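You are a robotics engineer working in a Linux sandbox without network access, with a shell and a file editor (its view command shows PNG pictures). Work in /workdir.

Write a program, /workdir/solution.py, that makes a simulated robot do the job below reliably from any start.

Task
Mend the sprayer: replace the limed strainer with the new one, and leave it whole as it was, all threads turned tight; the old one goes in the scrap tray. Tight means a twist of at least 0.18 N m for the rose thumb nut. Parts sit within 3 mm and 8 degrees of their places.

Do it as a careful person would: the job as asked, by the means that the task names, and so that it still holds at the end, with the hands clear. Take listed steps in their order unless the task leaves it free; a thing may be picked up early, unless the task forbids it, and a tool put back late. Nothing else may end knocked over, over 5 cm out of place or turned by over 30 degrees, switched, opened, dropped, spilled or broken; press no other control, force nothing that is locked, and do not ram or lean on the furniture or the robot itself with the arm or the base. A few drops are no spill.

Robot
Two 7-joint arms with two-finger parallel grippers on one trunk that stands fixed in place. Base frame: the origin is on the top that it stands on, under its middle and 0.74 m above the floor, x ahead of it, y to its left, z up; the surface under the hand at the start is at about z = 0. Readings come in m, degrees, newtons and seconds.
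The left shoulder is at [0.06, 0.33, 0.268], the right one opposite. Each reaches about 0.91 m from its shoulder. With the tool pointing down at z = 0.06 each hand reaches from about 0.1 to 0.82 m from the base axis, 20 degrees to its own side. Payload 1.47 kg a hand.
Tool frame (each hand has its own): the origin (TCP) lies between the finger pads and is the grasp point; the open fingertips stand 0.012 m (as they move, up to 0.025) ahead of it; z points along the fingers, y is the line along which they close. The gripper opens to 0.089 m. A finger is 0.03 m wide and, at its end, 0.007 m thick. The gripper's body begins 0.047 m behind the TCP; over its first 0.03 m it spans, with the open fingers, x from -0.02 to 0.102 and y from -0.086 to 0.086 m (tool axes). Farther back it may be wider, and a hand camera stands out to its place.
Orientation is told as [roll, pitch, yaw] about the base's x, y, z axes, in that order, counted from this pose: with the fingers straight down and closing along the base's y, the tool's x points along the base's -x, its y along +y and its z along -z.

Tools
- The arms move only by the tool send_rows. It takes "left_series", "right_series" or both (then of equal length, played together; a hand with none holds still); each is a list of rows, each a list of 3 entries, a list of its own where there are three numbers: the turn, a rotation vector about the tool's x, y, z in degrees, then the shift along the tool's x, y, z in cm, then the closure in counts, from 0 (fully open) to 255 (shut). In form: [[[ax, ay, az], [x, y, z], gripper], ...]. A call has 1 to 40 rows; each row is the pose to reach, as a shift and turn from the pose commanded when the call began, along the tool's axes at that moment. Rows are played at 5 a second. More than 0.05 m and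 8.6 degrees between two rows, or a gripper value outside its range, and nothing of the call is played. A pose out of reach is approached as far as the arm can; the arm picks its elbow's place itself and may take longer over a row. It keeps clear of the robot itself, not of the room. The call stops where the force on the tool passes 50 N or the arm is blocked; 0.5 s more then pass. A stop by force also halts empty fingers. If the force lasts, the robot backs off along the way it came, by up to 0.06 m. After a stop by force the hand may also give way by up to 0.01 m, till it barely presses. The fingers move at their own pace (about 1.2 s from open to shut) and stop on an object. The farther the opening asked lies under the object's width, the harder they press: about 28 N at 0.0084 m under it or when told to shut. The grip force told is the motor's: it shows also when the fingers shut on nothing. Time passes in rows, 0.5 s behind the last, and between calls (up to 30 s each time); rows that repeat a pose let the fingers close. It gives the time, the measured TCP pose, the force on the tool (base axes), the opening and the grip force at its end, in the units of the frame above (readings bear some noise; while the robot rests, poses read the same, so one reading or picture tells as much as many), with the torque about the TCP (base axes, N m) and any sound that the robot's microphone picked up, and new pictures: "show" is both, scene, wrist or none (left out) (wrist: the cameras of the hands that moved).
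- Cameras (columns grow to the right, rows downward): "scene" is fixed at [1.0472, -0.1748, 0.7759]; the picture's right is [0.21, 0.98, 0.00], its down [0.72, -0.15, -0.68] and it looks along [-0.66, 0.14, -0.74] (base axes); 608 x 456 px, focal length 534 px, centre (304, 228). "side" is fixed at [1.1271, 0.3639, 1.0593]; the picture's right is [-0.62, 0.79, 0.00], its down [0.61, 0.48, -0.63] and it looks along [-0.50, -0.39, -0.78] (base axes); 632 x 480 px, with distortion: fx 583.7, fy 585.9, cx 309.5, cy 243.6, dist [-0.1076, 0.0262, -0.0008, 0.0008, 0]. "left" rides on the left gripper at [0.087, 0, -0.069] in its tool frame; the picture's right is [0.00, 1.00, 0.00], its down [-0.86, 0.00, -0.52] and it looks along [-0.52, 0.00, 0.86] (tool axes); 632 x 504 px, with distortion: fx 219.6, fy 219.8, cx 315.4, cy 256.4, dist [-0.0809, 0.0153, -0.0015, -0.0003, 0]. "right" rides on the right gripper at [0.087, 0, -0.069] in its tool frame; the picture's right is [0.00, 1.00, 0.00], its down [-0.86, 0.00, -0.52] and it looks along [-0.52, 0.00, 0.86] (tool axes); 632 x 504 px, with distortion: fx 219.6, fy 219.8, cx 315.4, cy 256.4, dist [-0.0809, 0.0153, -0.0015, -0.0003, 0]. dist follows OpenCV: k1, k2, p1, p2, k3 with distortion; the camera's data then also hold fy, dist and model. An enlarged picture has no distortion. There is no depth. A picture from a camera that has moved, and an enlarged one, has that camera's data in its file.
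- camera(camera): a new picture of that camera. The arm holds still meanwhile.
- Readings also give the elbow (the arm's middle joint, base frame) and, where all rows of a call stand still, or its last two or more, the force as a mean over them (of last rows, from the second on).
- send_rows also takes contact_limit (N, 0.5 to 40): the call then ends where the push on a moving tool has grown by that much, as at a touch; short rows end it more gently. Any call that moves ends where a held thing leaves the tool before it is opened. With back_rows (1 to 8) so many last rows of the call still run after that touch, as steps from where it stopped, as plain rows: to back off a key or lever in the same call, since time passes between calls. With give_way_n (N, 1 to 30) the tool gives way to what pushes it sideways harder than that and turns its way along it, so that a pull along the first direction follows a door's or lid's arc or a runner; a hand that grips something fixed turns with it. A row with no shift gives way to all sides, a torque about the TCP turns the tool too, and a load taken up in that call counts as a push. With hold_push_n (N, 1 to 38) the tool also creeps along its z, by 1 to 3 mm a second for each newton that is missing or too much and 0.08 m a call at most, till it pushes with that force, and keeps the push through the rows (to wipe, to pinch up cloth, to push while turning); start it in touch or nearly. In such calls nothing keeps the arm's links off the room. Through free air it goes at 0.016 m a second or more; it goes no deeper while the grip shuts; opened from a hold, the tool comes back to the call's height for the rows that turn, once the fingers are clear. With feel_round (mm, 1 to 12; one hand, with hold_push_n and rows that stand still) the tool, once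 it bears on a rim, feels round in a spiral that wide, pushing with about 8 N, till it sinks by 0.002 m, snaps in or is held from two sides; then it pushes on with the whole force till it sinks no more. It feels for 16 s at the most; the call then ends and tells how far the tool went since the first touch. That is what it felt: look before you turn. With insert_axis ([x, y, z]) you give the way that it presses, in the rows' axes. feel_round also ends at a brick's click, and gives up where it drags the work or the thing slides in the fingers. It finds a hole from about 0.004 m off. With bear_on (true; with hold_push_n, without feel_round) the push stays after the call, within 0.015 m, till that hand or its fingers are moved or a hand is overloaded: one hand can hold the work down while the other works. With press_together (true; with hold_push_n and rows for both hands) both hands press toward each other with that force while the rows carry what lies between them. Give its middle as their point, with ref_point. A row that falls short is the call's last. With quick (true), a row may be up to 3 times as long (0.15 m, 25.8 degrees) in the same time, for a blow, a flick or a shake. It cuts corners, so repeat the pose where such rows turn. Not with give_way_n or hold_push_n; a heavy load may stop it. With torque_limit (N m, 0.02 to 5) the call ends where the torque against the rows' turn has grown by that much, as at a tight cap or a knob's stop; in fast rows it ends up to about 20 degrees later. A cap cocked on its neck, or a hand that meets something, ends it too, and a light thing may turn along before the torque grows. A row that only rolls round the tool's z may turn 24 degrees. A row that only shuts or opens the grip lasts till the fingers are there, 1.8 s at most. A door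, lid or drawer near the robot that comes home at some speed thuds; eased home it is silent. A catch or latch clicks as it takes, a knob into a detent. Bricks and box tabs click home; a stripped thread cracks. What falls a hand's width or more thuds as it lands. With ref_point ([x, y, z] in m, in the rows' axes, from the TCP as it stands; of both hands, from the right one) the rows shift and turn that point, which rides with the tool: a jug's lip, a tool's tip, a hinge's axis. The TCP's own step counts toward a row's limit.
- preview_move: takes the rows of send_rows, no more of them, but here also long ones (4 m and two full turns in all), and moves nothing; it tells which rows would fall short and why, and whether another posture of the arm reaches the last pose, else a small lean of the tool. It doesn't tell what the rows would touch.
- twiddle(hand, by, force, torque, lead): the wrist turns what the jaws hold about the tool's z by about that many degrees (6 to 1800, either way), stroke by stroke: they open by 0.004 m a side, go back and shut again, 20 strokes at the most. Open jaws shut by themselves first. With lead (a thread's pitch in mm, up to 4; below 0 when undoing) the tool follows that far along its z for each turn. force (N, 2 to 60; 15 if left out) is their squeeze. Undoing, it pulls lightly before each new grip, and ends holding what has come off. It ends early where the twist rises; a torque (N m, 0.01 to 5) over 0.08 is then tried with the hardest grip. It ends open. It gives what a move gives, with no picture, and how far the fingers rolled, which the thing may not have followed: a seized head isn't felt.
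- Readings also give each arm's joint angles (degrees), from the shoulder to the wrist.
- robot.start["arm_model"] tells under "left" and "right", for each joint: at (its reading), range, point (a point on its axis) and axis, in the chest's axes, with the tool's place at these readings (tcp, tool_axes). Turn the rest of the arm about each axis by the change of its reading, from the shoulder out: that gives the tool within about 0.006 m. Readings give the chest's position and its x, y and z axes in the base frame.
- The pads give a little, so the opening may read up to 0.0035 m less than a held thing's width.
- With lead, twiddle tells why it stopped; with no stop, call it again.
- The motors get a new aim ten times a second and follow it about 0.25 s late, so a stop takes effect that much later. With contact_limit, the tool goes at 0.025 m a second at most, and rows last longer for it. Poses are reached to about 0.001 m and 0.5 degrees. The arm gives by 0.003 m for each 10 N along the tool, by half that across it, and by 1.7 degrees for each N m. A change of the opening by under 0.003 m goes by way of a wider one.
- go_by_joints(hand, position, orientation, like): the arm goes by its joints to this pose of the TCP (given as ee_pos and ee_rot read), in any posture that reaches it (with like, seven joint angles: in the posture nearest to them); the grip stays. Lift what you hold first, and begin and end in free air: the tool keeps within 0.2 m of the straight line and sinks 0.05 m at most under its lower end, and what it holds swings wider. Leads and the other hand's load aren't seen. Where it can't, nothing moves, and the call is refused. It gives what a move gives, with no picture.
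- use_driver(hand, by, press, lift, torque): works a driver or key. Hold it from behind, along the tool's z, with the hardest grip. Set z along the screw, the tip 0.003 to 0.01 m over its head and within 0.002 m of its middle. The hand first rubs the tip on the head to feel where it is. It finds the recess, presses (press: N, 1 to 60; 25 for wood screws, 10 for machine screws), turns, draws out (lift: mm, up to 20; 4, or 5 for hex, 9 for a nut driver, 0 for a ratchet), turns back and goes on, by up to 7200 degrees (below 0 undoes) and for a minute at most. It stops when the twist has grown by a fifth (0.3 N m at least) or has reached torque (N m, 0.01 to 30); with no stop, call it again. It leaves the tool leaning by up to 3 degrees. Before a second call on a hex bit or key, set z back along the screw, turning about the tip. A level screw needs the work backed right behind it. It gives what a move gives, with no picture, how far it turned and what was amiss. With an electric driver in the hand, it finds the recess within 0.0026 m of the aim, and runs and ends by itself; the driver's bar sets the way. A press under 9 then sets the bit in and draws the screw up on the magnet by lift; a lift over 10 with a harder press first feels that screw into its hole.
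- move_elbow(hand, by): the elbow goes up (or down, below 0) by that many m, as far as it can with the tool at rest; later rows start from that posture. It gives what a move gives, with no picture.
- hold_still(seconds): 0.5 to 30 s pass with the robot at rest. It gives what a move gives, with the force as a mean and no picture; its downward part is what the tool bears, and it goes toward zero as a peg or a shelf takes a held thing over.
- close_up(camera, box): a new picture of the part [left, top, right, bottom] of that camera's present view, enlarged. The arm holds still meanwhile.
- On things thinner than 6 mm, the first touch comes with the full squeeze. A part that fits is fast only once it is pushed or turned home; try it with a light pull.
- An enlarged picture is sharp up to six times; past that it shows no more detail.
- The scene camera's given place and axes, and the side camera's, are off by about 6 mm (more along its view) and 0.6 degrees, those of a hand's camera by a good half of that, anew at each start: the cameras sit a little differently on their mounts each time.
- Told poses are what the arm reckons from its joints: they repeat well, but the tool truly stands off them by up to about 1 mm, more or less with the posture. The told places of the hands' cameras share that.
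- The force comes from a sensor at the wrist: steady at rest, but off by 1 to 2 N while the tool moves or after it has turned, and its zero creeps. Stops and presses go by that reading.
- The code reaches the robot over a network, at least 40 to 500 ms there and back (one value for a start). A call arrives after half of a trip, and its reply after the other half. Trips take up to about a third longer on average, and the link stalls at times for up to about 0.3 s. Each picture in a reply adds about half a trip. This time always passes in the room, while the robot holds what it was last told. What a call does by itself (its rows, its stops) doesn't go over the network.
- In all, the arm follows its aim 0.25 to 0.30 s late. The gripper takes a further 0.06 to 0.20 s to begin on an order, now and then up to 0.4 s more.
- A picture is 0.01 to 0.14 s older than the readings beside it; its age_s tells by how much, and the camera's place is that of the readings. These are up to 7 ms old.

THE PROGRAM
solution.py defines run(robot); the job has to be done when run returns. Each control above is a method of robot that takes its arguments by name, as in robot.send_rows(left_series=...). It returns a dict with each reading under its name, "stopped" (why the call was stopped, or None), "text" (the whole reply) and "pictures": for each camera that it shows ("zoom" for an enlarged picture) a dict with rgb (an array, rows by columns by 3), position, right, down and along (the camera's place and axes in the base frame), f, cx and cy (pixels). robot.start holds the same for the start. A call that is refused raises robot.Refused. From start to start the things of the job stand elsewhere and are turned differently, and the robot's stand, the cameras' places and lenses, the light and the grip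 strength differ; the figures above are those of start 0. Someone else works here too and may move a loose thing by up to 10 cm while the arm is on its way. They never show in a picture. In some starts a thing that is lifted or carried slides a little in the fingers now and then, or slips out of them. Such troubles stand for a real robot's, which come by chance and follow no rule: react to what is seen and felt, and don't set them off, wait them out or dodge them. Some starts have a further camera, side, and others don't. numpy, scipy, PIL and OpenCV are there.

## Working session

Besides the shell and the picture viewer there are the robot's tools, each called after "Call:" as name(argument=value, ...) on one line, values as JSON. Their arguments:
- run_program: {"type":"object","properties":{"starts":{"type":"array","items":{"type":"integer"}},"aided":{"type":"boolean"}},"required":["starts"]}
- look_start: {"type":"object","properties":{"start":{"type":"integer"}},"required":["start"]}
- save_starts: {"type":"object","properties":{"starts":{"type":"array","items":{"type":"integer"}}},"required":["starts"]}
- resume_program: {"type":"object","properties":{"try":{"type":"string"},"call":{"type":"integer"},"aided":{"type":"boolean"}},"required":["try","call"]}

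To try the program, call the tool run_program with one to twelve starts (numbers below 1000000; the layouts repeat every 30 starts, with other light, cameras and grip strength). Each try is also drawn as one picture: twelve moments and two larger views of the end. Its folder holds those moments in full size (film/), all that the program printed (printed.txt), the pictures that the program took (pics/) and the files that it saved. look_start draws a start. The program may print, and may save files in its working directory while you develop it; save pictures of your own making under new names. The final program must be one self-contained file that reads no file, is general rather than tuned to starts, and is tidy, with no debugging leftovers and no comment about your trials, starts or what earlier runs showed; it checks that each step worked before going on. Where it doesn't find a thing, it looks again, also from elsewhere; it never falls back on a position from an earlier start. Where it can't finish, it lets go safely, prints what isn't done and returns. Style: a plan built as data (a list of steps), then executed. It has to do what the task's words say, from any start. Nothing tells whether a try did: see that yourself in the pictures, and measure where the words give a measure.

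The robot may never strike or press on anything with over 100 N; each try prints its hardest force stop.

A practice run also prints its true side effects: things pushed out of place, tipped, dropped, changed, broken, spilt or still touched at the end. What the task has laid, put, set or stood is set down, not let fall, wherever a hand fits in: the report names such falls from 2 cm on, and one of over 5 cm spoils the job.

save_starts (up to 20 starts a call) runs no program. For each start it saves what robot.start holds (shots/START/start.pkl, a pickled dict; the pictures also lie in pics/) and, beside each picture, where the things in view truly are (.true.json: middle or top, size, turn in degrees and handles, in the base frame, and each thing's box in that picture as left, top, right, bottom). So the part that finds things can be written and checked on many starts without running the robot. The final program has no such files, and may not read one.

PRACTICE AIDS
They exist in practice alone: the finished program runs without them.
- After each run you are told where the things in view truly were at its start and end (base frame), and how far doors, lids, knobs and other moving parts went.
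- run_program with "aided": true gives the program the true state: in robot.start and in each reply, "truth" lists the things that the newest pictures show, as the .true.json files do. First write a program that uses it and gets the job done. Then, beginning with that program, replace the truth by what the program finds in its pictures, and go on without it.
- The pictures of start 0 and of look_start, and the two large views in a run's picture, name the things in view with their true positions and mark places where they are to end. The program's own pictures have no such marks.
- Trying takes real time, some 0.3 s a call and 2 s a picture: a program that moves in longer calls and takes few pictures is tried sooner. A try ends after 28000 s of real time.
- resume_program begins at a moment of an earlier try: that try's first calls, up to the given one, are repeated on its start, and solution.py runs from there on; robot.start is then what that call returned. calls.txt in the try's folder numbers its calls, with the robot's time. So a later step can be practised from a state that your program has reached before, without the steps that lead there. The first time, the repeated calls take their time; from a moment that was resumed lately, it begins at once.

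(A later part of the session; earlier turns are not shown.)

```bash
cd /workdir && sed -n 1,450p src/e_job.py
```

```text
# -------------------------------------------------------------------- the job

TILTS = (0, 15, -15, 30, -30, 42, -38, 52, 60)
FIRM, LIGHT = 0.0095, 0.0045     # how far the opening asked lies under a part's width
WIDE, NARROW = 0.018, 0.007      # and how far over it, to go round the part
HOVER = 0.05
LEAST_STROKE = 60
BY_FEEL = 0.05                   # leeway for the fingers round the stud, where they go by feel


def lean_of(axis):
    """The tilt at which the tool holds upright a part whose axis, in the tool's frame, is this."""
    return float(np.degrees(np.arctan2(axis[0], -axis[2])))


def is_askew(axis):
    """Whether a part with this axis, in the tool's frame, is pinched at its rims or ends."""
    return abs(axis[1]) > 0.35


def resting_tilts(part, axis):
    """The tilts at which such a part can be set down, each with the new grips that it then needs."""
    found = []
    for quarters in (1, -1, 0, 2) if is_askew(axis) else (0, 2, 1, -1) if part.two_way else (0, 1, -1, 2):
        tilt = wrap(lean_of(axis) + 90 * quarters)
        if min(TILTS) - 12 <= tilt <= max(TILTS) + 12:
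            grips = 3 if is_askew(axis) else abs(quarters) % (2 if part.two_way else 4)
            found.append((float(np.clip(tilt, min(TILTS), max(TILTS))), grips))
    return found


def grasp_pose(part, centre, yaw, tilt, floor):
    """The tool's pose that has the pads on a part's wall and their low corner off the floor."""
    axes, slope = tool_axes(yaw, tilt), np.radians(max(abs(tilt), 0.01))
    side = -1 if tilt < 0 else 1
    depth = min(part.bite - part.waist + 0.004 * np.sin(slope), max(centre[2] - floor - 0.003, 0.001))
    behind = depth * np.tan(slope)
    ahead = min(depth / np.tan(slope), PAD_WIDTH / np.cos(slope) - behind)
    offset = (0.5 + 0.25 * np.sin(slope)) * (ahead + behind) - behind
    corner = centre - depth * UP - side * offset * heading(yaw)
    return Tool(corner - axes @ [-side * PAD_WIDTH / 2, 0, fingertip(2 * part.radius)], axes)


def opening_for(part):
    return 2 * part.radius + WIDE


class Grasp(NamedTuple):
    cost: float
    yaw: float
    tilt: float
    opening: float
    tool: Tool


class Job:
    """The skills of which the plan is made. Each checks its result or raises Setback."""

    def __init__(self, robot):
        self.bench = Bench()
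        self.arms = {side: Arm(robot, side, self.bench) for side in SHOULDERS}
        self.arm = self.arms["right"]
        self.eyes = Eyes(robot, self.arms)
        self.overviews = self.eyes.first_views()
        self.rolls = (-ROLL_LIMIT, ROLL_LIMIT)      # how far the hand can roll over the stud
        self.stud_tilt = 0                          # how it has to lean to reach far down the stud
        self.stud_yaw = 0                           # its yaw when it took the rose off
        self.yaws = defaultdict(float)              # how far each part has turned, less the hand's yaw if held
        self.failed_grasps = []
        self.setbacks = 0                           # in the present step

    def ranking(self, costs):
        """The possible choices, the cheapest first. Setbacks shuffle them, so that others get a try."""
        order = np.argsort(costs + np.random.default_rng(self.setbacks).uniform(0, 0.3 * self.setbacks, len(costs)))
        return order[np.isfinite(costs[order])]

    @property
    def leeway(self):
        """After setbacks the fingers may feel their way into gaps that look too narrow."""
        return min(0.004 * self.setbacks, 0.018)

    # looking

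    def close_up(self, point, reach):
        return self.eyes.zoom(self.arm.side, point, reach)

    def look_round(self):
        """New pictures from the working hand and from the fixed cameras."""
        fixed = [camera for camera in self.eyes.first if camera not in self.arms]
        return [self.eyes.look(camera) for camera in [self.arm.side] + fixed]

    def fresh_views(self, near):
        """New pictures, first from where the hand is and then from above other places."""
        yield self.look_round()
        self.park_other_arm()
        distance = float(np.clip(flat_distance(near, self.arm.shoulder), 0.25, 0.6))
        bearing = self.arm.bearing(near)
        stances = [(distance, bearing, roll) for roll in (120, 0, -120)]
        stances += [(0.4, float(np.clip(bearing + aside, -55, 55)), roll) for aside in (-30, 30) for roll in (-90, 90)]
        for distance, bearing, roll in stances:
            if self.arm.visit(distance, bearing, 0.33, roll):
                yield self.look_round()

    def seated(self, part):
        """Where a part's centre is when it rests on the stud."""
        return self.bench.stud + (part.seat + part.foot) * UP

    def look_for(self, part, camera, near, reach):
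        """Fits a loose part in a new enlarged picture, on each surface that the line of sight meets."""
        view = self.eyes.zoom(camera, near, part.radius + reach + 0.007)
        heights = [0.0] + [block.top for block in self.bench.stack()]
        floors = {self.bench.floor(view.onto_height(near, z + part.radius), 0.015 * (z > 0)) for z in heights}
        if max(floors) < OLD.seat:
            floors = {self.bench.floor(view.onto_height(near, part.radius))}
        return best_fit(fit_resting(view, part, near, reach, floor) for floor in floors)

    def spot_part(self, views, part):
        bench, fits = self.bench, []
        others = [pose.centre for other, pose in bench.loose.items() if other is not part]
        others += [self.seated(other) for other in bench.on_stud]
        candidates = sightings(views, part.colour, part.radius, part.radius, bench.leaflet)
        for point, wide in ((point, wide) for point, seen_by in candidates for wide in seen_by[:2]):
            fit = self.look_for(part, wide.camera, point, part.radius + 0.012)
            apart = all(np.linalg.norm(fit.pose.centre - other) > 0.02 for other in others)
            if apart and (fit.clear or (self.setbacks and fit.good and fit.colour > 0.65)):
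                fits.append(fit)
                if fit.edge > 0.36:
                    break
        if fits:
            bench.loose[part] = best_fit(fits).pose
        return bool(fits)

    def spot_sprayer(self, views):
        for point, seen_by in sightings(views, ROSE.colour, ROSE.radius, ROSE.seat + ROSE.foot):
            for wide in sorted(seen_by[:3], key=lambda view: np.linalg.norm(view.origin - point)):
                fit = fit_upright(self.eyes.zoom(wide.camera, point, 0.08), ROSE, point, 0.05)
                if fit.good:
                    self.bench.stud = at_height(fit.pose.centre, 0)
                    return True
        return False

    def spot_handle(self, views):
        yaw, darkness = find_handle(views, self.bench.stud)
        if darkness > 0.6:
            self.bench.handle = yaw
        return darkness > 0.6

    def spot_leaflet(self, views):
        place, agreement = find_leaflet(views, self.bench.stud)
        if agreement > 0.18 - 0.03 * self.setbacks:
            self.bench.leaflet = place
        return self.bench.leaflet is not None

    def spot_tray(self, views):
        bench = self.bench
        candidates = sightings(views, "red", TRAY_HALF[1], 0.02, bench.leaflet)
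        if bench.tray is not None:
            candidates.append((at_height(bench.tray, 0.02), views[:1]))
        fits = [fit_tray(view, point) for point, seen_by in candidates for view in seen_by]
        place, agreement = max(fits, key=lambda fit: fit[1], default=(None, 0))
        if agreement > 0.5:
            bench.tray = place
        return agreement > 0.5

    def search(self, name, spot, near, views=None):
        """Looks for a thing, in the pictures at hand first, till spot finds it."""
        if not (views and spot(views)) and not any(spot(fresh) for fresh in self.fresh_views(near)):
            raise Setback(f"the {name} is nowhere to be seen")

    def aim_camera(self, eye, point):
        """Brings the hand's camera to a place from which it sees a point, if it can."""
        arm = self.arm
        turns = [tool_axes(arm.bearing(point) + roll, tilt) for roll in spread(ROLL_LIMIT, 22.5) for tilt in (0, 25)]
        tools = [Tool(eye - axes @ self.eyes.on_tool(arm.side), axes) for axes in turns]
        hidden = np.array([not -0.6 < unit(point - eye) @ axes[:, 0] < 0.15 for axes in turns])
        return any(arm.travel(tools[k]) for k in self.ranking(arm.strain(tools, arm.width) + 10 * hidden)[:5])

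    def find(self, part, near):
        """Searches for a loose part and looks at it from above, or else toward its ends. Gives the best clear fit."""
        bench, fits = self.bench, []
        self.search(part.name, lambda views: self.spot_part(views, part), near)
        for aside in (0, 0.13, -0.13):
            point, axis = bench.loose[part]
            if self.aim_camera(at_height(point + 0.03 * unit(point - bench.stud) + aside * axis, 0.24), point):
                fit = self.look_for(part, self.arm.side, point, 0.028)
                if fit.clear:
                    fits.append(fit)
                    bench.loose[part] = best_fit(fits).pose
                if fit.sure:
                    break
        return best_fit(fits)

    def miss(self, part):
        """Reports a part that is not seen on the stud. If that keeps happening, the bench is searched for it."""
        if self.setbacks > 1:
            fit = self.find(part, self.bench.stud)
            if fit and flat_distance(fit.pose.centre, self.bench.stud) > 0.02:
                self.bench.on_stud.remove(part)
            else:
                del self.bench.loose[part]
        raise Setback(f"the {part.name} is not seen on the stud")

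    def note_moves(self):
        """Looks whether the loose things still are where they were last seen."""
        views = self.look_round()
        self.spot_tray(views)
        for part, pose in list(self.bench.loose.items()):
            blobs = sightings(views, part.colour, part.radius, pose.centre[2], self.bench.leaflet)
            if part is not OLD and all(flat_distance(point, pose.centre) > 0.03 for point, _ in blobs):
                self.spot_part(views, part)

    # getting ready

    def park_other_arm(self):
        for arm in self.arms.values():
            if arm is not self.arm:
                arm.park()

    def at_nut(self, arm, roll):
        """The pose in which a hand holds the nut when that is screwed down."""
        stud = self.bench.stud
        return grasp_pose(NUT, stud + (ROSE_TOP + NUT.foot) * UP, arm.bearing(stud) + roll, 0, ROSE_TOP)

    def over_nut(self, roll, height):
        return Tool(self.bench.stud + height * UP, self.at_nut(self.arm, roll).axes)

    def free_rolls(self, arm):
        """The longest run of roll angles at which a hand has room to hold the nut."""
        rolls = spread(ROLL_LIMIT, 15)
        costs = arm.strain([self.at_nut(arm, roll) for roll in rolls], opening_for(NUT), leeway=BY_FEEL)
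        runs = np.split(np.arange(len(rolls)), np.flatnonzero(np.isinf(costs)))
        best = max((run[np.isfinite(costs[run])] for run in runs), key=len)
        return rolls[best], costs[best]

    def choose_arm(self):
        """Takes the arm that works most easily at the stud and at the things found so far."""
        def cost(arm):
            rolls, costs = self.free_rolls(arm)
            if len(rolls) < 7:
                return 100 + flat_distance(self.bench.stud, arm.shoulder)
            total = 3 * costs.mean() - len(rolls) / 5 + 3 * abs(flat_distance(self.bench.stud, arm.shoulder) - 0.35)
            for pose in self.bench.loose.values():
                total += min(self.taking_cost(arm, NEW, pose), 6)
            if self.bench.tray is not None:
                total += min(self.tray_tilt(arm)[1], 10)
            return total
        self.arm = min(self.arms.values(), key=cost)

    def survey(self):
        """Finds the sprayer, the leaflet, the tray and the new strainer, and picks the hand."""
        views = self.overviews
        self.search("sprayer", self.spot_sprayer, np.array([0.35, 0, 0]), self.views_if_unmoved())
        self.arm = min(self.arms.values(), key=lambda arm: flat_distance(self.bench.stud, arm.shoulder))
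        self.search("leaflet", self.spot_leaflet, self.bench.stud, views)
        self.search("sprayer's handle", self.spot_handle, self.bench.stud, views)
        self.search("scrap tray", self.spot_tray, self.bench.stud, views)
        self.search(NEW.name, lambda fresh: self.spot_part(fresh, NEW), self.bench.stud, self.views_if_unmoved())
        self.choose_arm()

    def views_if_unmoved(self):
        """The first pictures, as long as the hands still are where they were taken."""
        return self.overviews if all(arm.reading is arm.robot.start for arm in self.arms.values()) else None

    def approach(self):
        """Brings a hand over the sprayer; after setbacks, the other one."""
        if self.setbacks and self.setbacks % 2 == 0:
            self.arm = next(arm for arm in self.arms.values() if arm is not self.arm)
        self.park_other_arm()
        self.limit_rolls(self.free_rolls(self.arm)[0])

    def limit_rolls(self, rolls):
        """Keeps the rolls that the hand can sweep through at the nut and above it, with a little to spare."""
        def has_room(end):
            tools = [self.at_nut(arm, roll) for roll in np.linspace(middle, end, 20)]
            sweep = [tool.shifted(0.012 * tool.axes[:, 0]) for tool in tools]
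            return arm.reaches(sweep + [tool.shifted(HOVER * UP) for tool in sweep[::-1]])

        arm = self.arm
        if len(rolls) < 5 or not arm.travel(self.over_nut(rolls.mean(), 0.215), opening=opening_for(ROSE)):
            raise OutOfReach(f"the {arm.side} hand cannot get over the sprayer")
        middle = rolls.mean()
        ends = [next(filter(has_room, order), middle) for order in (rolls[rolls < middle], rolls[rolls > middle][::-1])]
        if ends[1] - ends[0] < LEAST_STROKE:
            raise OutOfReach(f"the {arm.side} hand has no room to turn over the sprayer")
        self.rolls = ends

    def gauge(self):
        """Looks at the nut from all round, which tells both its place and the hand camera's."""
        arm, bench = self.arm, self.bench
        self.eyes.mounts[arm.side] = np.zeros(6)
        rose, views, tops, wide = self.seated(ROSE), [], [], []
        order = np.linspace(*self.rolls, 4 + self.setbacks)[::-1 if arm.present_stance[5] > 0 else 1]
        for roll, height in zip(order, cycle((0.215, 0.165))):
            if not arm.travel(self.over_nut(roll, height), opening=opening_for(ROSE)):
                continue
            view = self.close_up(rose + 0.01 * UP, 0.048)
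            sight = unit(rose - view.origin)
            fit = fit_part(view, ROSE, guesses_round(rose, UP, 0.03), [*LEVEL, 3 * sight])
            nut = fit_upright(view, NUT, fit.pose.centre + (ROSE.waist + NUT.foot) * UP, 0.003)
            if fit.good and nut.good:
                views.append(view)
                tops.append(nut.pose.centre)
            if height > 0.2:
                wide.append(self.eyes.shoot(arm.side))
        if len(views) < 3:
            raise Setback("the thumb nut is not seen clearly from above")
        mount, nut, misfit = solve_mount(views, tops, ROSE_TOP + NUT.foot)
        bench.stud = at_height(nut, 0)
        if misfit > 0.0008:
            raise Setback("the views of the thumb nut disagree")
        self.eyes.mounts[arm.side] = mount
        self.overviews = self.overviews + [self.eyes.view(arm.side, picture) for picture in wide]
        self.spot_handle(self.overviews)
        self.limit_rolls(np.arange(self.rolls[0], self.rolls[1] + 1, 7.5))

    # taking

    def doubt(self, tool):
        """What speaks against a grasp for being like those that have failed at its place."""
        likeness = [abs(np.prod(np.diag(tool.axes.T @ failed.axes)[1:])) for failed in self.failed_grasps
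                    if np.linalg.norm(tool.position - failed.position) < 0.03]
        return 5 * np.sum(np.power(likeness, 8))

    def grasps(self, arm, part, pose, floor=None, wanted_tilt=0):
        """The ways in which a hand can take a part, the best first."""
        loose = floor is None
        leeway, spares = (self.leeway, (WIDE, NARROW)) if loose else (BY_FEEL, (WIDE,))
        floor = self.bench.floor(pose.centre, part.radius + 0.025) if loose else floor
        if abs(pose.axis[2]) > 0.98:
            yaws = arm.bearing(pose.centre) + spread(ROLL_LIMIT, 15)
        else:
            yaws = np.degrees(np.arctan2(pose.axis[1], pose.axis[0])) + np.arange(0, 360, 30)
        choices, found = list(product(yaws, TILTS)), []
        tools = [grasp_pose(part, pose.centre, yaw, tilt, floor) for yaw, tilt in choices]
        shut = arm.strain(tools, 2 * part.radius, part, leeway)
        for spare in spares:
            opening = 2 * part.radius + spare
            strains = [arm.strain([tool.backed_off(back) for tool in tools], opening, part, leeway)
                       for back in (0, HOVER)]
            squeeze = np.maximum(0.004 - arm.assess(tools, opening, part)[0], 0) if loose else 0
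            for (yaw, tilt), tool, strain in zip(choices, tools, np.max([shut, *strains], 0) + 1000 * squeeze):
                axis = tool.axes.T @ pose.axis
                if np.isfinite(strain) and (spare == WIDE or not is_askew(axis)):
                    cost = (strain + abs(tilt - wanted_tilt) / 30 + 0.7 * (tilt != wanted_tilt) + self.doubt(tool)
                            + 5 * resting_tilts(part, axis)[0][1] + 0.1 * (spare == NARROW))
                    if part is ROSE and part in self.bench.loose:
                        cost += abs(wrap(yaw - self.yaws[part] - self.stud_yaw)) / 200
                    found.append(Grasp(cost, yaw, tilt, opening, tool))
        return [found[k] for k in self.ranking(np.array([grasp.cost for grasp in found]))[:24]]

    def taking_cost(self, arm, part, pose):
        return min([30] + [grasp.cost for grasp in self.grasps(arm, part, pose)])

    def hover_for(self, part, grasps, distance=HOVER):
        """Brings the open hand before the best grasp that it can get to, and gives that grasp."""
        for grasp in grasps:
            if self.arm.travel(grasp.tool.backed_off(distance), then=grasp.tool, opening=grasp.opening):
                return grasp
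        self.bench.loose.pop(part, None)
        raise OutOfReach(f"the hand cannot get at the {part.name}")

    def close_on(self, part, pose, tool):
        """From its place before a part, the hand goes in and grips it."""
        arm, opening = self.arm, self.arm.opening
        before = tool.backed_off(np.dot(tool.position - arm.aim.position, tool.axes[:, 2]))
        arm.glide(before)
        blocked = arm.feel(tool.position - arm.aim.position, 4, 0.022)
        askew = is_askew(tool.axes.T @ pose.axis)
        if not blocked or np.linalg.norm(arm.tool.position - tool.position) < part.bite - 0.007:
            arm.set_opening((part.height if askew else 2 * part.radius) - FIRM)
        if not (arm.gripping if askew else arm.grips(part)):
            self.failed_grasps.append(tool)
            arm.set_opening(opening)
            arm.glide(before)
            raise Setback(f"the fingers did not get hold of the {part.name}")
        self.note_load(part, pose)

    def note_load(self, part, pose):
        """Records a part as held; the pads have centred it and, unless it is askew, squared it."""
        centre, axis = self.arm.tool.inward(pose.centre), self.arm.tool.axes.T @ pose.axis
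        self.arm.load = Load(part, Pose(centre * [1, 0, 1], axis if is_askew(axis) else unit(axis * [1, 0, 1])))
        self.yaws[part] -= self.arm.yaw

    def pick_up(self, part, wanted_tilt):
        """Takes a loose part from the bench, looking for it anew if it is not where it was."""
        arm, bench, from_above = self.arm, self.bench, None
        for _ in range(5):
            if part not in bench.loose:
                from_above = self.find(part, arm.aim.position)
            before = bench.loose[part]
            grasp = self.hover_for(part, self.grasps(arm, part, before, None, wanted_tilt))
            fit = self.look_for(part, arm.side, bench.loose.pop(part).centre, 0.022)
            if from_above and not fit.clear:
                fit = from_above
            if not fit.good:
                continue
            pose = fit.pose
            if part.two_way and np.dot(pose.axis, before.axis) < -0.5:
                pose = Pose(pose.centre, -pose.axis)
            if np.linalg.norm(pose.centre - before.centre) < 0.01 and angle_between(pose.axis, before.axis) < 15:
                tool = grasp_pose(part, pose.centre, grasp.yaw + swing(before.axis, pose.axis)[2], grasp.tilt,
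                                  bench.floor(pose.centre, part.radius + 0.025))
                if np.isfinite(arm.strain([tool], grasp.opening, leeway=self.leeway + 0.002)[0]):
                    self.close_on(part, pose, tool)
                    return
            bench.loose[part] = pose
        raise Setback(f"the {part.name} is not seen clearly")

    def is_on_stud(self, part):
        """Looks from above whether a part rests on the stud."""
        centre = self.seated(part)
        if flat_distance(self.arm.aim.position, centre) > 0.03 or self.arm.aim.position[2] > 0.2:
            self.hover_for(part, self.grasps(self.arm, part, Pose(centre, UP), part.seat), 0.06)
        view = self.close_up(centre + 0.008 * UP, part.radius + 0.018)
        fit = fit_upright(view, part, centre, 0.006)
        there = fit.good and flat_distance(fit.pose.centre, centre) < 0.0028
        if there and part is ROSE:
            tip = fit_upright(view, STUD, self.bench.stud + (STUD_TOP - STUD.waist) * UP, 0.002)
            if tip.good and flat_distance(tip.pose.centre, self.bench.stud) < 0.0015:
                self.bench.stud = at_height((tip.pose.centre + self.bench.stud) / 2, 0)
        return there

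    def grip_on_stud(self, part, tilt):
        """Grips the rose or a strainer where it rests on the stud."""
        pose = Pose(self.seated(part), UP)
        grasp = self.hover_for(part, self.grasps(self.arm, part, pose, part.seat, tilt), 0.06)
        fit = fit_upright(self.close_up(pose.centre, part.radius + 0.018), part, pose.centre, 0.004)
        if not fit.good:
            self.miss(part)
        self.close_on(part, fit.pose, grasp_pose(part, fit.pose.centre, grasp.yaw, grasp.tilt, part.seat))
        if part is ROSE:
            self.stud_tilt, self.stud_yaw = grasp.tilt, grasp.yaw

    def lift_clear(self):
        """Raises the held part off its place, and over the stud's tip if it is near that."""
        arm, part = self.arm, self.arm.load.part
        near_stud = flat_distance(self.load_pose().centre, self.bench.stud) < 0.035
        clear = STUD_TOP + 0.022 if near_stud else 0.03
        for _ in range(3):
            rise = clear - self.load_height()
            if rise < 0.006:
                break
            if not arm.reaches([arm.aim.shifted(rise * UP)]) or arm.feel(rise * UP, 10, 0.025):
                self.put_back()
                raise Setback(f"the {part.name} does not lift freely")
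            self.inspect_load()
        if part in self.bench.on_stud:
            self.bench.on_stud.remove(part)
```

```bash
cd /workdir && sed -n 451,900p src/e_job.py
```

```text
    def take(self, part, tilt=0):
        """Gets a part into the fingers from wherever it is."""
        if self.arm.load and part in self.bench.on_stud:
            self.put_back()
        if not self.arm.load:
            if part not in self.bench.on_stud:
                self.pick_up(part, tilt)
            elif part is NUT:
                self.undo_nut()
            else:
                self.grip_on_stud(part, tilt)
        self.lift_clear()

    # holding

    def load_pose(self):
        tool, pose = self.arm.tool, self.arm.load.pose
        return Pose(tool.outward(pose.centre), tool.axes @ pose.axis)

    def load_height(self):
        return self.load_pose().centre[2] - self.arm.load.part.foot

    def inspect_load(self):
        """Measures how the part sits in the fingers. Tells whether it could be made out."""
        part = self.arm.load.part
        view, tool = self.close_up(self.load_pose().centre, part.radius + 0.018), self.arm.tool
        fit = fit_held(view, part, self.load_pose(), tool.axes)
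        seen = fit.sure if is_askew(self.arm.load.pose.axis) else fit.good
        if seen:
            self.arm.load = Load(part, Pose(tool.inward(fit.pose.centre), tool.axes.T @ fit.pose.axis))
        return seen

    def release(self):
        """Opens the fingers that held a part, and records how that was left turned."""
        part = self.arm.load.part
        self.yaws[part] += self.arm.yaw
        self.arm.release(opening_for(part))

    def put_back(self):
        """Lowers the held part onto whatever is under it, and lets go."""
        with suppress(Setback):
            self.arm.feel(-(self.load_height() + 0.01) * UP, 3, 0.012)
        self.release()

    # setting down

    def free_spots(self, part):
        """Bare places on the bench near the sprayer, as (cost, point), the handiest first."""
        bench = self.bench
        points = bench.stud + grid(spread(0.24, 0.02), spread(0.24, 0.02), [0.0])
        room = np.min([bench.distance(points + 0.01 * UP),
                       *(floor.beside(points) + 0.02 for floor in bench.floors())], 0)
        ring = (part.radius + 0.02) * heading(np.arange(0, 360, 20))
        disc = np.concatenate([0.3 * ring, 0.65 * ring, ring])
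        bare = np.zeros(len(points), bool)
        for view in self.overviews:
            pixels = view.project(points[:, None] + disc)
            _, saturation, value = (sample(layer, pixels) for layer in view.hsv)
            bare |= ((saturation.max(1) < 0.25) & (value.min(1) > np.maximum(0.7 * value.max(1), 0.15))
                     & ~behind_leaflet(bench.leaflet, view.origin, points))
        away = np.linalg.norm(points - bench.stud, axis=1)
        out = np.linalg.norm((points - self.arm.shoulder)[:, :2], axis=1)
        costs = (4 * away + 25 * np.maximum(part.radius + 0.075 - room, 0)
                 + 12 * np.maximum(np.abs(out - 0.44) - 0.17, 0))
        usable = np.flatnonzero(bare & (room > part.radius + 0.03) & (away < 0.25) & (out > 0.23) & (out < 0.68))
        return [(costs[k], points[k]) for k in usable[np.argsort(costs[usable])[:25]]]

    def tray_spots(self):
        offsets = grid(spread(0.036, 0.018), spread(0.02, 0.02), [TRAY_FLOOR])
        return list(zip(8 * np.linalg.norm(offsets[:, :2], axis=1), placed(self.bench.tray, offsets)))

    def placings(self, arm, load, spots, tilt):
        """Poses in which a held part just touches down, as (cost, tool), the best first.

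        A part that will not stand upright is best left so that it can well be taken anew.
        """
        part, pose = load
        below, upward = load.lowest(tool_axes(0.0, tilt)), tool_axes(0.0, tilt)[2] @ pose.axis
        stands = (abs(upward) if part.two_way else upward) > 0.9
        tools, costs = [], []
        for (cost, spot), roll in product(spots if stands else spots[::3], spread(ROLL_LIMIT, 22.5)):
            axes = tool_axes(arm.bearing(spot) + roll, tilt)
            if not stands:
                cost += self.taking_cost(arm, part, Pose(spot + below * UP, axes @ pose.axis))
            tools.append(Tool(spot + below * UP - axes @ pose.centre, axes))
            costs.append(cost + abs(tilt * np.sin(np.radians(roll))) / 100)
        if not tools:
            return []
        costs += np.max([arm.strain(poses, opening_for(part))
                         for poses in (tools, [tool.shifted(HOVER * UP) for tool in tools])], 0)
        return [(costs[k], tools[k]) for k in self.ranking(costs)[:60:3]]

    def tray_tilt(self, arm):
        """The tilt at which a hand best sets a strainer into the tray, and its cost."""
        def cost(tilt):
            centre = OLD.foot * UP
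            tool = grasp_pose(OLD, centre, 0.0, tilt, 0.0)
            load = Load(OLD, Pose(tool.inward(centre), tool.axes.T @ UP))
            options = self.placings(arm, load, self.tray_spots(), tilt)
            return options[0][0] + abs(tilt) / 30 if options else np.inf

        best = (0, np.inf)
        for tilt in TILTS:
            if abs(tilt) / 30 < best[1]:
                best = min(best, (tilt, cost(tilt)), key=lambda option: option[1])
        return best

    def carry_over(self, spots):
        """Carries the held part to just over one of these spots, as near to upright as can be."""
        arm = self.arm
        for tilt in [tilt for tilt, _ in resting_tilts(arm.load.part, arm.load.pose.axis)] + list(TILTS):
            for _, tool in self.placings(arm, arm.load, spots, tilt):
                if arm.travel(tool.shifted(0.045 * UP), then=tool.shifted(-0.004 * UP)):
                    return
        raise OutOfReach(f"there is no place within reach for the {arm.load.part.name}")

    def set_down(self):
        """Lowers the held part till it stands, lets go and draws back."""
        arm, part = self.arm, self.arm.load.part
        self.inspect_load()
        hover, centre = arm.aim, self.load_pose().centre
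        gap = centre[2] - arm.load.lowest(hover.axes) - self.bench.floor(centre)
        touched = arm.feel((0.012 - gap) * UP, 3, 0.025) or arm.feel(-0.02 * UP, 3, 0.01)
        self.inspect_load()
        pose = self.load_pose()
        if not touched or pose.centre[2] - arm.load.lowest(hover.axes) > self.bench.floor(centre) + 0.008:
            arm.glide(hover)
            raise Setback(f"the {part.name} did not come down on its place")
        self.release()
        self.bench.loose[part] = pose
        arm.glide(arm.aim.shifted(HOVER * unit(UP - arm.aim.axes[:, 2])))

    def put_on_bench(self):
        """Sets the held part on a bare place."""
        self.note_moves()
        self.carry_over(self.free_spots(self.arm.load.part))
        self.set_down()

    def confirm_resting(self, part):
        """Looks whether a part lies where it was set down."""
        near = self.bench.loose.pop(part).centre
        fit = self.look_for(part, self.arm.side, near, 0.018)
        if fit.good:
            self.bench.loose[part] = fit.pose
        else:
            self.find(part, near)

    def lay_aside(self, part):
        self.take(part)
        self.put_on_bench()
        self.confirm_resting(part)

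    def tray_has_moved(self):
        """Looks at the tray again. Tells whether it is elsewhere than was thought."""
        before = self.bench.tray
        self.search("scrap tray", self.spot_tray, at_height(before, 0), [self.eyes.look(self.arm.side)])
        return flat_distance(before, self.bench.tray) > 0.008 or abs(wrap(2 * (before.yaw - self.bench.tray.yaw))) > 16

    def scrap(self, part):
        bench = self.bench
        if self.setbacks > 1 and part in bench.loose and bench.in_tray(bench.loose[part].centre):
            return
        self.take(part, self.tray_tilt(self.arm)[0])
        for _ in range(4):
            self.carry_over(self.tray_spots())
            if not self.tray_has_moved():
                break
        self.set_down()
        self.confirm_resting(part)
        self.tray_has_moved()
        if not bench.in_tray(bench.loose[part].centre):
            raise Setback(f"the {part.name} lies outside the tray")

    # putting together

    def take_upright(self, part, tilt):
        """Gets a part square into the fingers, setting it down and taking it anew as needed."""
        for _ in range(6):
            self.take(part, tilt)
            if self.sits_square(tilt):
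                return
            self.put_on_bench()
        raise Setback(f"the {part.name} will not sit square in the fingers")

    def sits_square(self, tilt):
        """Whether the held part is well between the pads, and upright at about this tilt."""
        part, pose = self.arm.load
        bite = fingertip(2 * part.radius) - pose.centre[2] + part.waist
        return (self.arm.grips(part) and not is_askew(pose.axis) and -10 < lean_of(pose.axis) - tilt < 18
                and abs(pose.centre[0]) < 0.011 and 0.005 < bite < part.height - 0.001)

    def over_stud(self, axes):
        """The pose near these axes that holds the part upright just over the stud's tip."""
        part, pose = self.arm.load
        axes = rotation(swing(axes @ pose.axis, UP)) @ axes
        return Tool(self.bench.stud + (STUD_TOP + 0.02 + part.foot) * UP - axes @ pose.centre, axes)

    def carry_to_stud(self):
        """Brings the held part over the stud; the rose, if it can be, turned as it was at first."""
        arm, part, (low, high) = self.arm, self.arm.load.part, self.rolls
        turns = np.array([turn for turn in np.arange(-180, 180, 15)
                          if low - 9 < wrap(turn - self.yaws[part] - arm.bearing(self.bench.stud)) < high + 9])
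        tools = [self.over_stud(tool_axes(turn - self.yaws[part])) for turn in turns]
        homes = [tool.shifted((part.seat - STUD_TOP - 0.02) * UP) for tool in tools]
        costs = arm.strain(homes, opening_for(part), leeway=BY_FEEL) + (part is ROSE) * np.abs(turns) / 30
        if not any(arm.travel(tools[k], then=homes[k]) for k in self.ranking(costs)[:10]):
            raise OutOfReach(f"the {part.name} cannot be brought over the stud")

    def slide_on(self):
        """Lowers the held part over the stud, feeling for the hole if it meets the tip."""
        arm, part = self.arm, self.arm.load.part
        arm.glide(self.over_stud(arm.aim.axes).shifted(-0.008 * UP))
        for attempt in range(3):
            if attempt:
                arm.play([arm.aim] * 2, hold_push_n=8, feel_round=3, insert_axis=(arm.aim.axes.T @ -UP).tolist())
            arm.feel((part.seat - 0.004 - self.load_height()) * UP, 4, 0.012)
            if abs(self.load_height() - part.seat) < 0.0018:
                return True
            fit = fit_upright(self.close_up(self.seated(part), part.radius + 0.018), part, self.seated(part), 0.004)
            if fit.good and flat_distance(fit.pose.centre, self.bench.stud) < 0.0028:
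                return True
        return False

    def mount(self, part):
        """Puts a part on the stud."""
        arm, tilt = self.arm, 0 if part is NUT else self.stud_tilt
        self.take_upright(part, tilt)
        self.carry_to_stud()
        if not (self.inspect_load() and self.sits_square(tilt)):
            self.put_on_bench()
            raise Setback(f"the {part.name} shifted in the fingers")
        if not self.slide_on():
            self.lift_clear()
            raise Setback(f"the {part.name} did not go down over the stud")
        self.release()
        self.bench.on_stud.append(part)
        arm.glide(arm.aim.shifted((0.168 - arm.aim.position[2]) * UP))
        if not self.is_on_stud(part):
            self.bench.on_stud.remove(part)
            raise Setback(f"the {part.name} is not seen in its place")

    # turning the nut

    @property
    def stroke_ends(self):
        """The rolls between which the nut is turned. They close in after setbacks."""
        low, high = self.rolls
        inset = min(6 * self.setbacks, (high - low - LEAST_STROKE) / 2)
        return low + inset, high - inset

    def nut_height(self):
        """The height of the nut's underside on the stud, as the hand's camera sees it."""
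        heights = np.arange(ROSE_TOP - 0.002, STUD_TOP + 0.002, 0.001)
        guesses = np.array([[*self.bench.stud[:2], height + NUT.foot, *UP] for height in heights])
        fit = fit_part(self.close_up(self.seated(NUT), 0.03), NUT, guesses, [UP, self.arm.tool.axes[:, 1]])
        if not fit.good:
            self.miss(NUT)
        return fit.pose.centre[2] - NUT.foot

    def straddle_nut(self):
        """Brings the open fingers down round the nut, after each setback from another side; gives its height."""
        arm, stud = self.arm, self.bench.stud
        roll = np.interp((0.5 + 0.38 * self.setbacks) % 1, (0, 1), self.stroke_ends)
        if not arm.travel(self.over_nut(roll, 0.165), opening=opening_for(NUT)):
            raise OutOfReach("the hand cannot get over the thumb nut")
        height = self.nut_height()
        tool = grasp_pose(NUT, stud + (height + NUT.foot) * UP, arm.bearing(stud) + roll, 0, ROSE_TOP)
        if arm.feel(tool.position - arm.aim.position, 4, 0.022):
            arm.glide(tool.backed_off(0.03))
            raise Setback("the fingers met something beside the thumb nut")
        return height

    def leave_nut(self):
        """Lets go of the nut and rises over it; gives its height."""
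        self.arm.release(opening_for(NUT))
        self.arm.glide(Tool(self.bench.stud + 0.165 * UP, self.arm.aim.axes))
        return self.nut_height()

    def swing_back(self, roll):
        """Lets go of the nut and rolls the hand to where the next stroke begins."""
        self.arm.load = None
        self.arm.roll(roll - self.arm.present_stance[5], 2 * NUT.radius + 0.011)

    def stroke(self, angle, squeeze, pull=0.0, **limits):
        """Grips the nut and turns it, following its thread. Tells whether a limit ended that."""
        ended = self.arm.roll(angle, 2 * NUT.radius - squeeze, PITCH * angle / 360 + pull, **limits)
        if not self.arm.grips(NUT):
            raise Setback("the fingers lost the thumb nut")
        return ended

    def undo_nut(self):
        """Turns the nut off, stroke by stroke, till a light pull takes it along."""
        arm, (low, high) = self.arm, self.stroke_ends
        height = self.straddle_nut()
        for count in range(int(11 * 360 / (high - low))):
            self.swing_back(low)
            if count == 0:
                self.stroke(45, 2 * NUT.radius, step=5)
            self.stroke(high - arm.present_stance[5], FIRM)
            height = min(height + PITCH * (high - low) / 360, NUT.seat + 0.001)
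            self.note_load(NUT, Pose(self.bench.stud + (height + NUT.foot) * UP, UP))
            rest = arm.aim
            if not arm.feel(0.005 * UP, 5, 0.006):
                return
            arm.play([rest])
        self.swing_back(high)
        raise Setback("the thumb nut does not come off")

    def run_nut_down(self):
        """Turns the nut on with a light grip till it meets the rose. A nut that binds is turned back."""
        arm, (low, high) = self.arm, self.stroke_ends
        if NUT not in self.bench.on_stud:
            self.mount(NUT)
        before, turned = self.straddle_nut(), 0.0
        while turned < 360 * ((before - ROSE_TOP) / PITCH + 1.5):
            self.swing_back(high)
            resisted = self.stroke(low - high, LIGHT, -0.0008 * (turned == 0), torque_limit=0.1)
            angle = high - arm.present_stance[5]
            # The twist that is read drifts as the hand rolls, so only an early stop counts.
            if resisted and angle < 55:
                break
            turned += angle
        height = self.leave_nut()
        if height < NUT_DOWN:
            return
        if height > before - 0.0005:
            self.straddle_nut()
            self.swing_back(low)
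            self.stroke(high - low, FIRM)
            self.leave_nut()
        raise Setback("the thumb nut has not run down its thread")

    def tighten_nut(self):
        """Turns the nut tight with a hard grip, in small steps, each measured against the empty hand."""
        arm, (low, high) = self.arm, self.stroke_ends
        self.straddle_nut()
        self.swing_back(high)
        arm.settle()
        rest, twists = arm.twist, [0.0, 0.0]
        while np.mean(twists[-2:]) < TIGHT_AIM and arm.present_stance[5] > low and len(twists) < 30:
            self.stroke(-3 if twists[-1] > 0.05 else -6, 2 * NUT.radius)
            twists.append(arm.twist - rest)
        if self.leave_nut() > NUT_DOWN:
            raise Setback("the thumb nut is not down on the rose")
        reached = np.convolve(twists, [0.5, 0.5]).max() - max(arm.twist - rest, 0)
        if reached < TIGHT + 0.05 / (1 + self.setbacks):
            raise Setback(f"the twist reached only {reached:.2f} N m")
        print(f"The thumb nut is down on the rose, turned to {reached:.2f} N m.")

    # ending

    def withdraw(self):
        """Lifts the empty hand clear of the work."""
        distance, bearing = self.arm.present_stance[:2]
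        distance = np.clip(distance, 0.25, 0.55)
        if not any(self.arm.visit(distance, bearing, 0.33, roll) for roll in (None, np.mean(self.rolls))):
            self.arm.glide(self.arm.aim.shifted(0.06 * UP))

    def after_slip(self):
        """Opens the emptied fingers and sees whether the part came to rest on the stud."""
        arm, part = self.arm, self.arm.load.part
        near_stud = flat_distance(self.load_pose().centre, self.bench.stud) < 0.05
        self.release()
        if part in self.bench.on_stud:
            self.bench.on_stud.remove(part)
        arm.glide(arm.aim.shifted(np.clip(0.168 - arm.aim.position[2], 0, 0.07) * UP))
        if near_stud and self.is_on_stud(part):
            self.bench.on_stud.append(part)

    def let_go(self):
        """Sets down whatever is held, where it is if no better place can be reached."""
        if self.arm.load:
            with suppress(Setback):
                self.lift_clear()
                self.put_on_bench()
        if self.arm.load and self.arm.gripping:
            self.put_back()
        self.arm.release(min(self.arm.width + 0.015, FULL_OPENING))


# ------------------------------------------------------------------- the plan

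class Step(NamedTuple):
    what: str
    skill: Callable
    arguments: tuple = ()


PLAN = [
    Step("find the things on the bench", Job.survey),
    Step("bring a hand over the sprayer", Job.approach),
    Step("measure the sprayer", Job.gauge),
    Step("undo the thumb nut and lay it aside", Job.lay_aside, (NUT,)),
    Step("lift the rose off and lay it aside", Job.lay_aside, (ROSE,)),
    Step("put the limed strainer in the scrap tray", Job.scrap, (OLD,)),
    Step("put the new strainer on the stud", Job.mount, (NEW,)),
    Step("put the rose back", Job.mount, (ROSE,)),
    Step("put the thumb nut back", Job.mount, (NUT,)),
    Step("run the thumb nut down its thread", Job.run_nut_down),
    Step("turn the thumb nut tight", Job.tighten_nut),
    Step("take the hand clear", Job.withdraw),
]
ATTEMPTS = 12


def carry_out(step, job, troubles):
    """Tries a step till it works. Tells whether it did."""
    last = None
    for job.setbacks in range(ATTEMPTS):
        try:
            if isinstance(last, Slipped):
                job.after_slip()
            elif isinstance(last, OutOfReach):
                job.arm.stretch()
            step.skill(job, *step.arguments)
            return True
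        except troubles as trouble:
            print(f"Setback while trying to {step.what}: {trouble}.")
            last = trouble
    return False


def run(robot):
    job, troubles = Job(robot), (Setback, robot.Refused)
    for index, step in enumerate(PLAN):
        if not carry_out(step, job, troubles):
            for ending in (Step("let go", Job.let_go), PLAN[-1]):
                carry_out(ending, job, troubles)
            print("Not done: " + "; ".join(rest.what for rest in PLAN[index:-1] or PLAN[-1:]) + ".")
            return
        print(f"Done: {step.what}.")
```

```bash
cd /workdir && sed -n 40,95p src/d_arm.py; ls runs | tail -30; cat runs/040_start235/printed.txt | tail -40 | cut -c1-220
```

```text
    pose: Pose

    def lowest(self, axes):
        """How far under the part's centre it, or else a fingertip, would touch a floor."""
        corners = grid([-PAD_WIDTH / 2, PAD_WIDTH / 2], [0.0], [fingertip(2 * self.part.radius)])
        return max(self.part.below(axes[2] @ self.pose.axis), *(self.pose.centre - corners) @ axes[2])


def tool_axes(yaw, tilt=0.0):
    """Fingers down with the camera on the side of yaw, then leant so that the camera rises."""
    out, sine, cosine = heading(yaw), np.sin(np.radians(tilt)), np.cos(np.radians(tilt))
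    return np.column_stack([cosine * out + sine * UP, np.cross(out, UP), sine * out - cosine * UP])


def fingertip(opening):
    """How far the fingertips stand ahead of the TCP."""
    return float(np.interp(opening, (0, 0.024, 0.04, 0.059, 0.075, 0.089),
                           (0.0243, 0.025, 0.024, 0.0212, 0.017, 0.012)))


def finger_balls(opening):
    """Balls (x, y, z, radius) in the tool's frame that cover the fingers."""
    half, tip = opening / 2, fingertip(opening)
    finger = [(x, half + y, tip - back, radius) for x in (-0.011, 0, 0.011)
              for y, back, radius in ((0.004, 0.005, 0.005), (0.006, 0.018, 0.007), (0.009, 0.035, 0.008))]
    return np.array([(x, side * y, z, radius) for x, y, z, radius in finger for side in (-1, 1)])


def hand_balls(opening):
    """The same for the knuckles, the gripper's body, its camera and the wrist."""
    half = opening / 2
    paired = [(0, half + 0.018, -0.035, 0.014), (0, half + 0.03, -0.058, 0.014),
              (0, 0.032, -0.068, 0.024), (0, 0.018, -0.105, 0.036), (0.089, 0.008, -0.075, 0.02)]
    single = [(0, 0, -0.068, 0.024), (-0.044, 0, -0.093, 0.02), (-0.044, 0, -0.113, 0.02),
              (0.06, 0, -0.105, 0.015), *((0, 0, z, 0.048) for z in (-0.15, -0.19, -0.23, -0.27))]
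    return np.array(single + [(x, side * y, z, radius) for x, y, z, radius in paired for side in (-1, 1)])


class Arm:
    """One arm: its readings, its moves, and what it needs to keep clear of the bench."""

    def __init__(self, robot, side, bench):
        self.robot, self.side, self.bench = robot, side, bench
        self.shoulder = SHOULDERS[side]
        self.other_arm = post(self.shoulder * [1, -1, 1], 0.11, 0.6)
        self.reading = robot.start
        self.aim = self.tool            # the pose that is commanded
        self.opening = FULL_OPENING     # the opening that is commanded
        self.load = None
        self.settled = True
        self.chance = np.random.default_rng(0)

    # readings

    @property
    def tool(self):
035_start235
035_start236
035_start237
035_start238
035_start239
035_start244
035_start246
035_start248
035_start257
035_start260
035_start290
036_start234
036_start235
036_start238
036_start290
037_start238
038_start234
039_start235
040_start212
040_start216
040_start219
040_start231
040_start233
040_start234
040_start235
040_start236
040_start237
040_start238
040_start239
040_start290
DROP 86  nut [-0.012  0.056  0.013] tilt 0 ok 56 s 
DROP 138  nut [-0.015 -0.007  0.116] tilt 0 ok 42 s 
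DROP 169  nut [-0.289  0.271  0.013] tilt 90 FAILED 800 s hand cannot | is nowhere |hand cannot |hand cannot |hand cannot |hand cannot |hand cannot 
Not done: take the hand clear. arm fell sho|arm fell sho|arm fell sho|arm fell sho|arm fell sho|arm fell sho|arm fell sho|arm fell sho|arm fell sho|arm fell sho|arm fell sho|arm fell sho|arm fell sho|arm fell sho|arm fel
cpu 627
```

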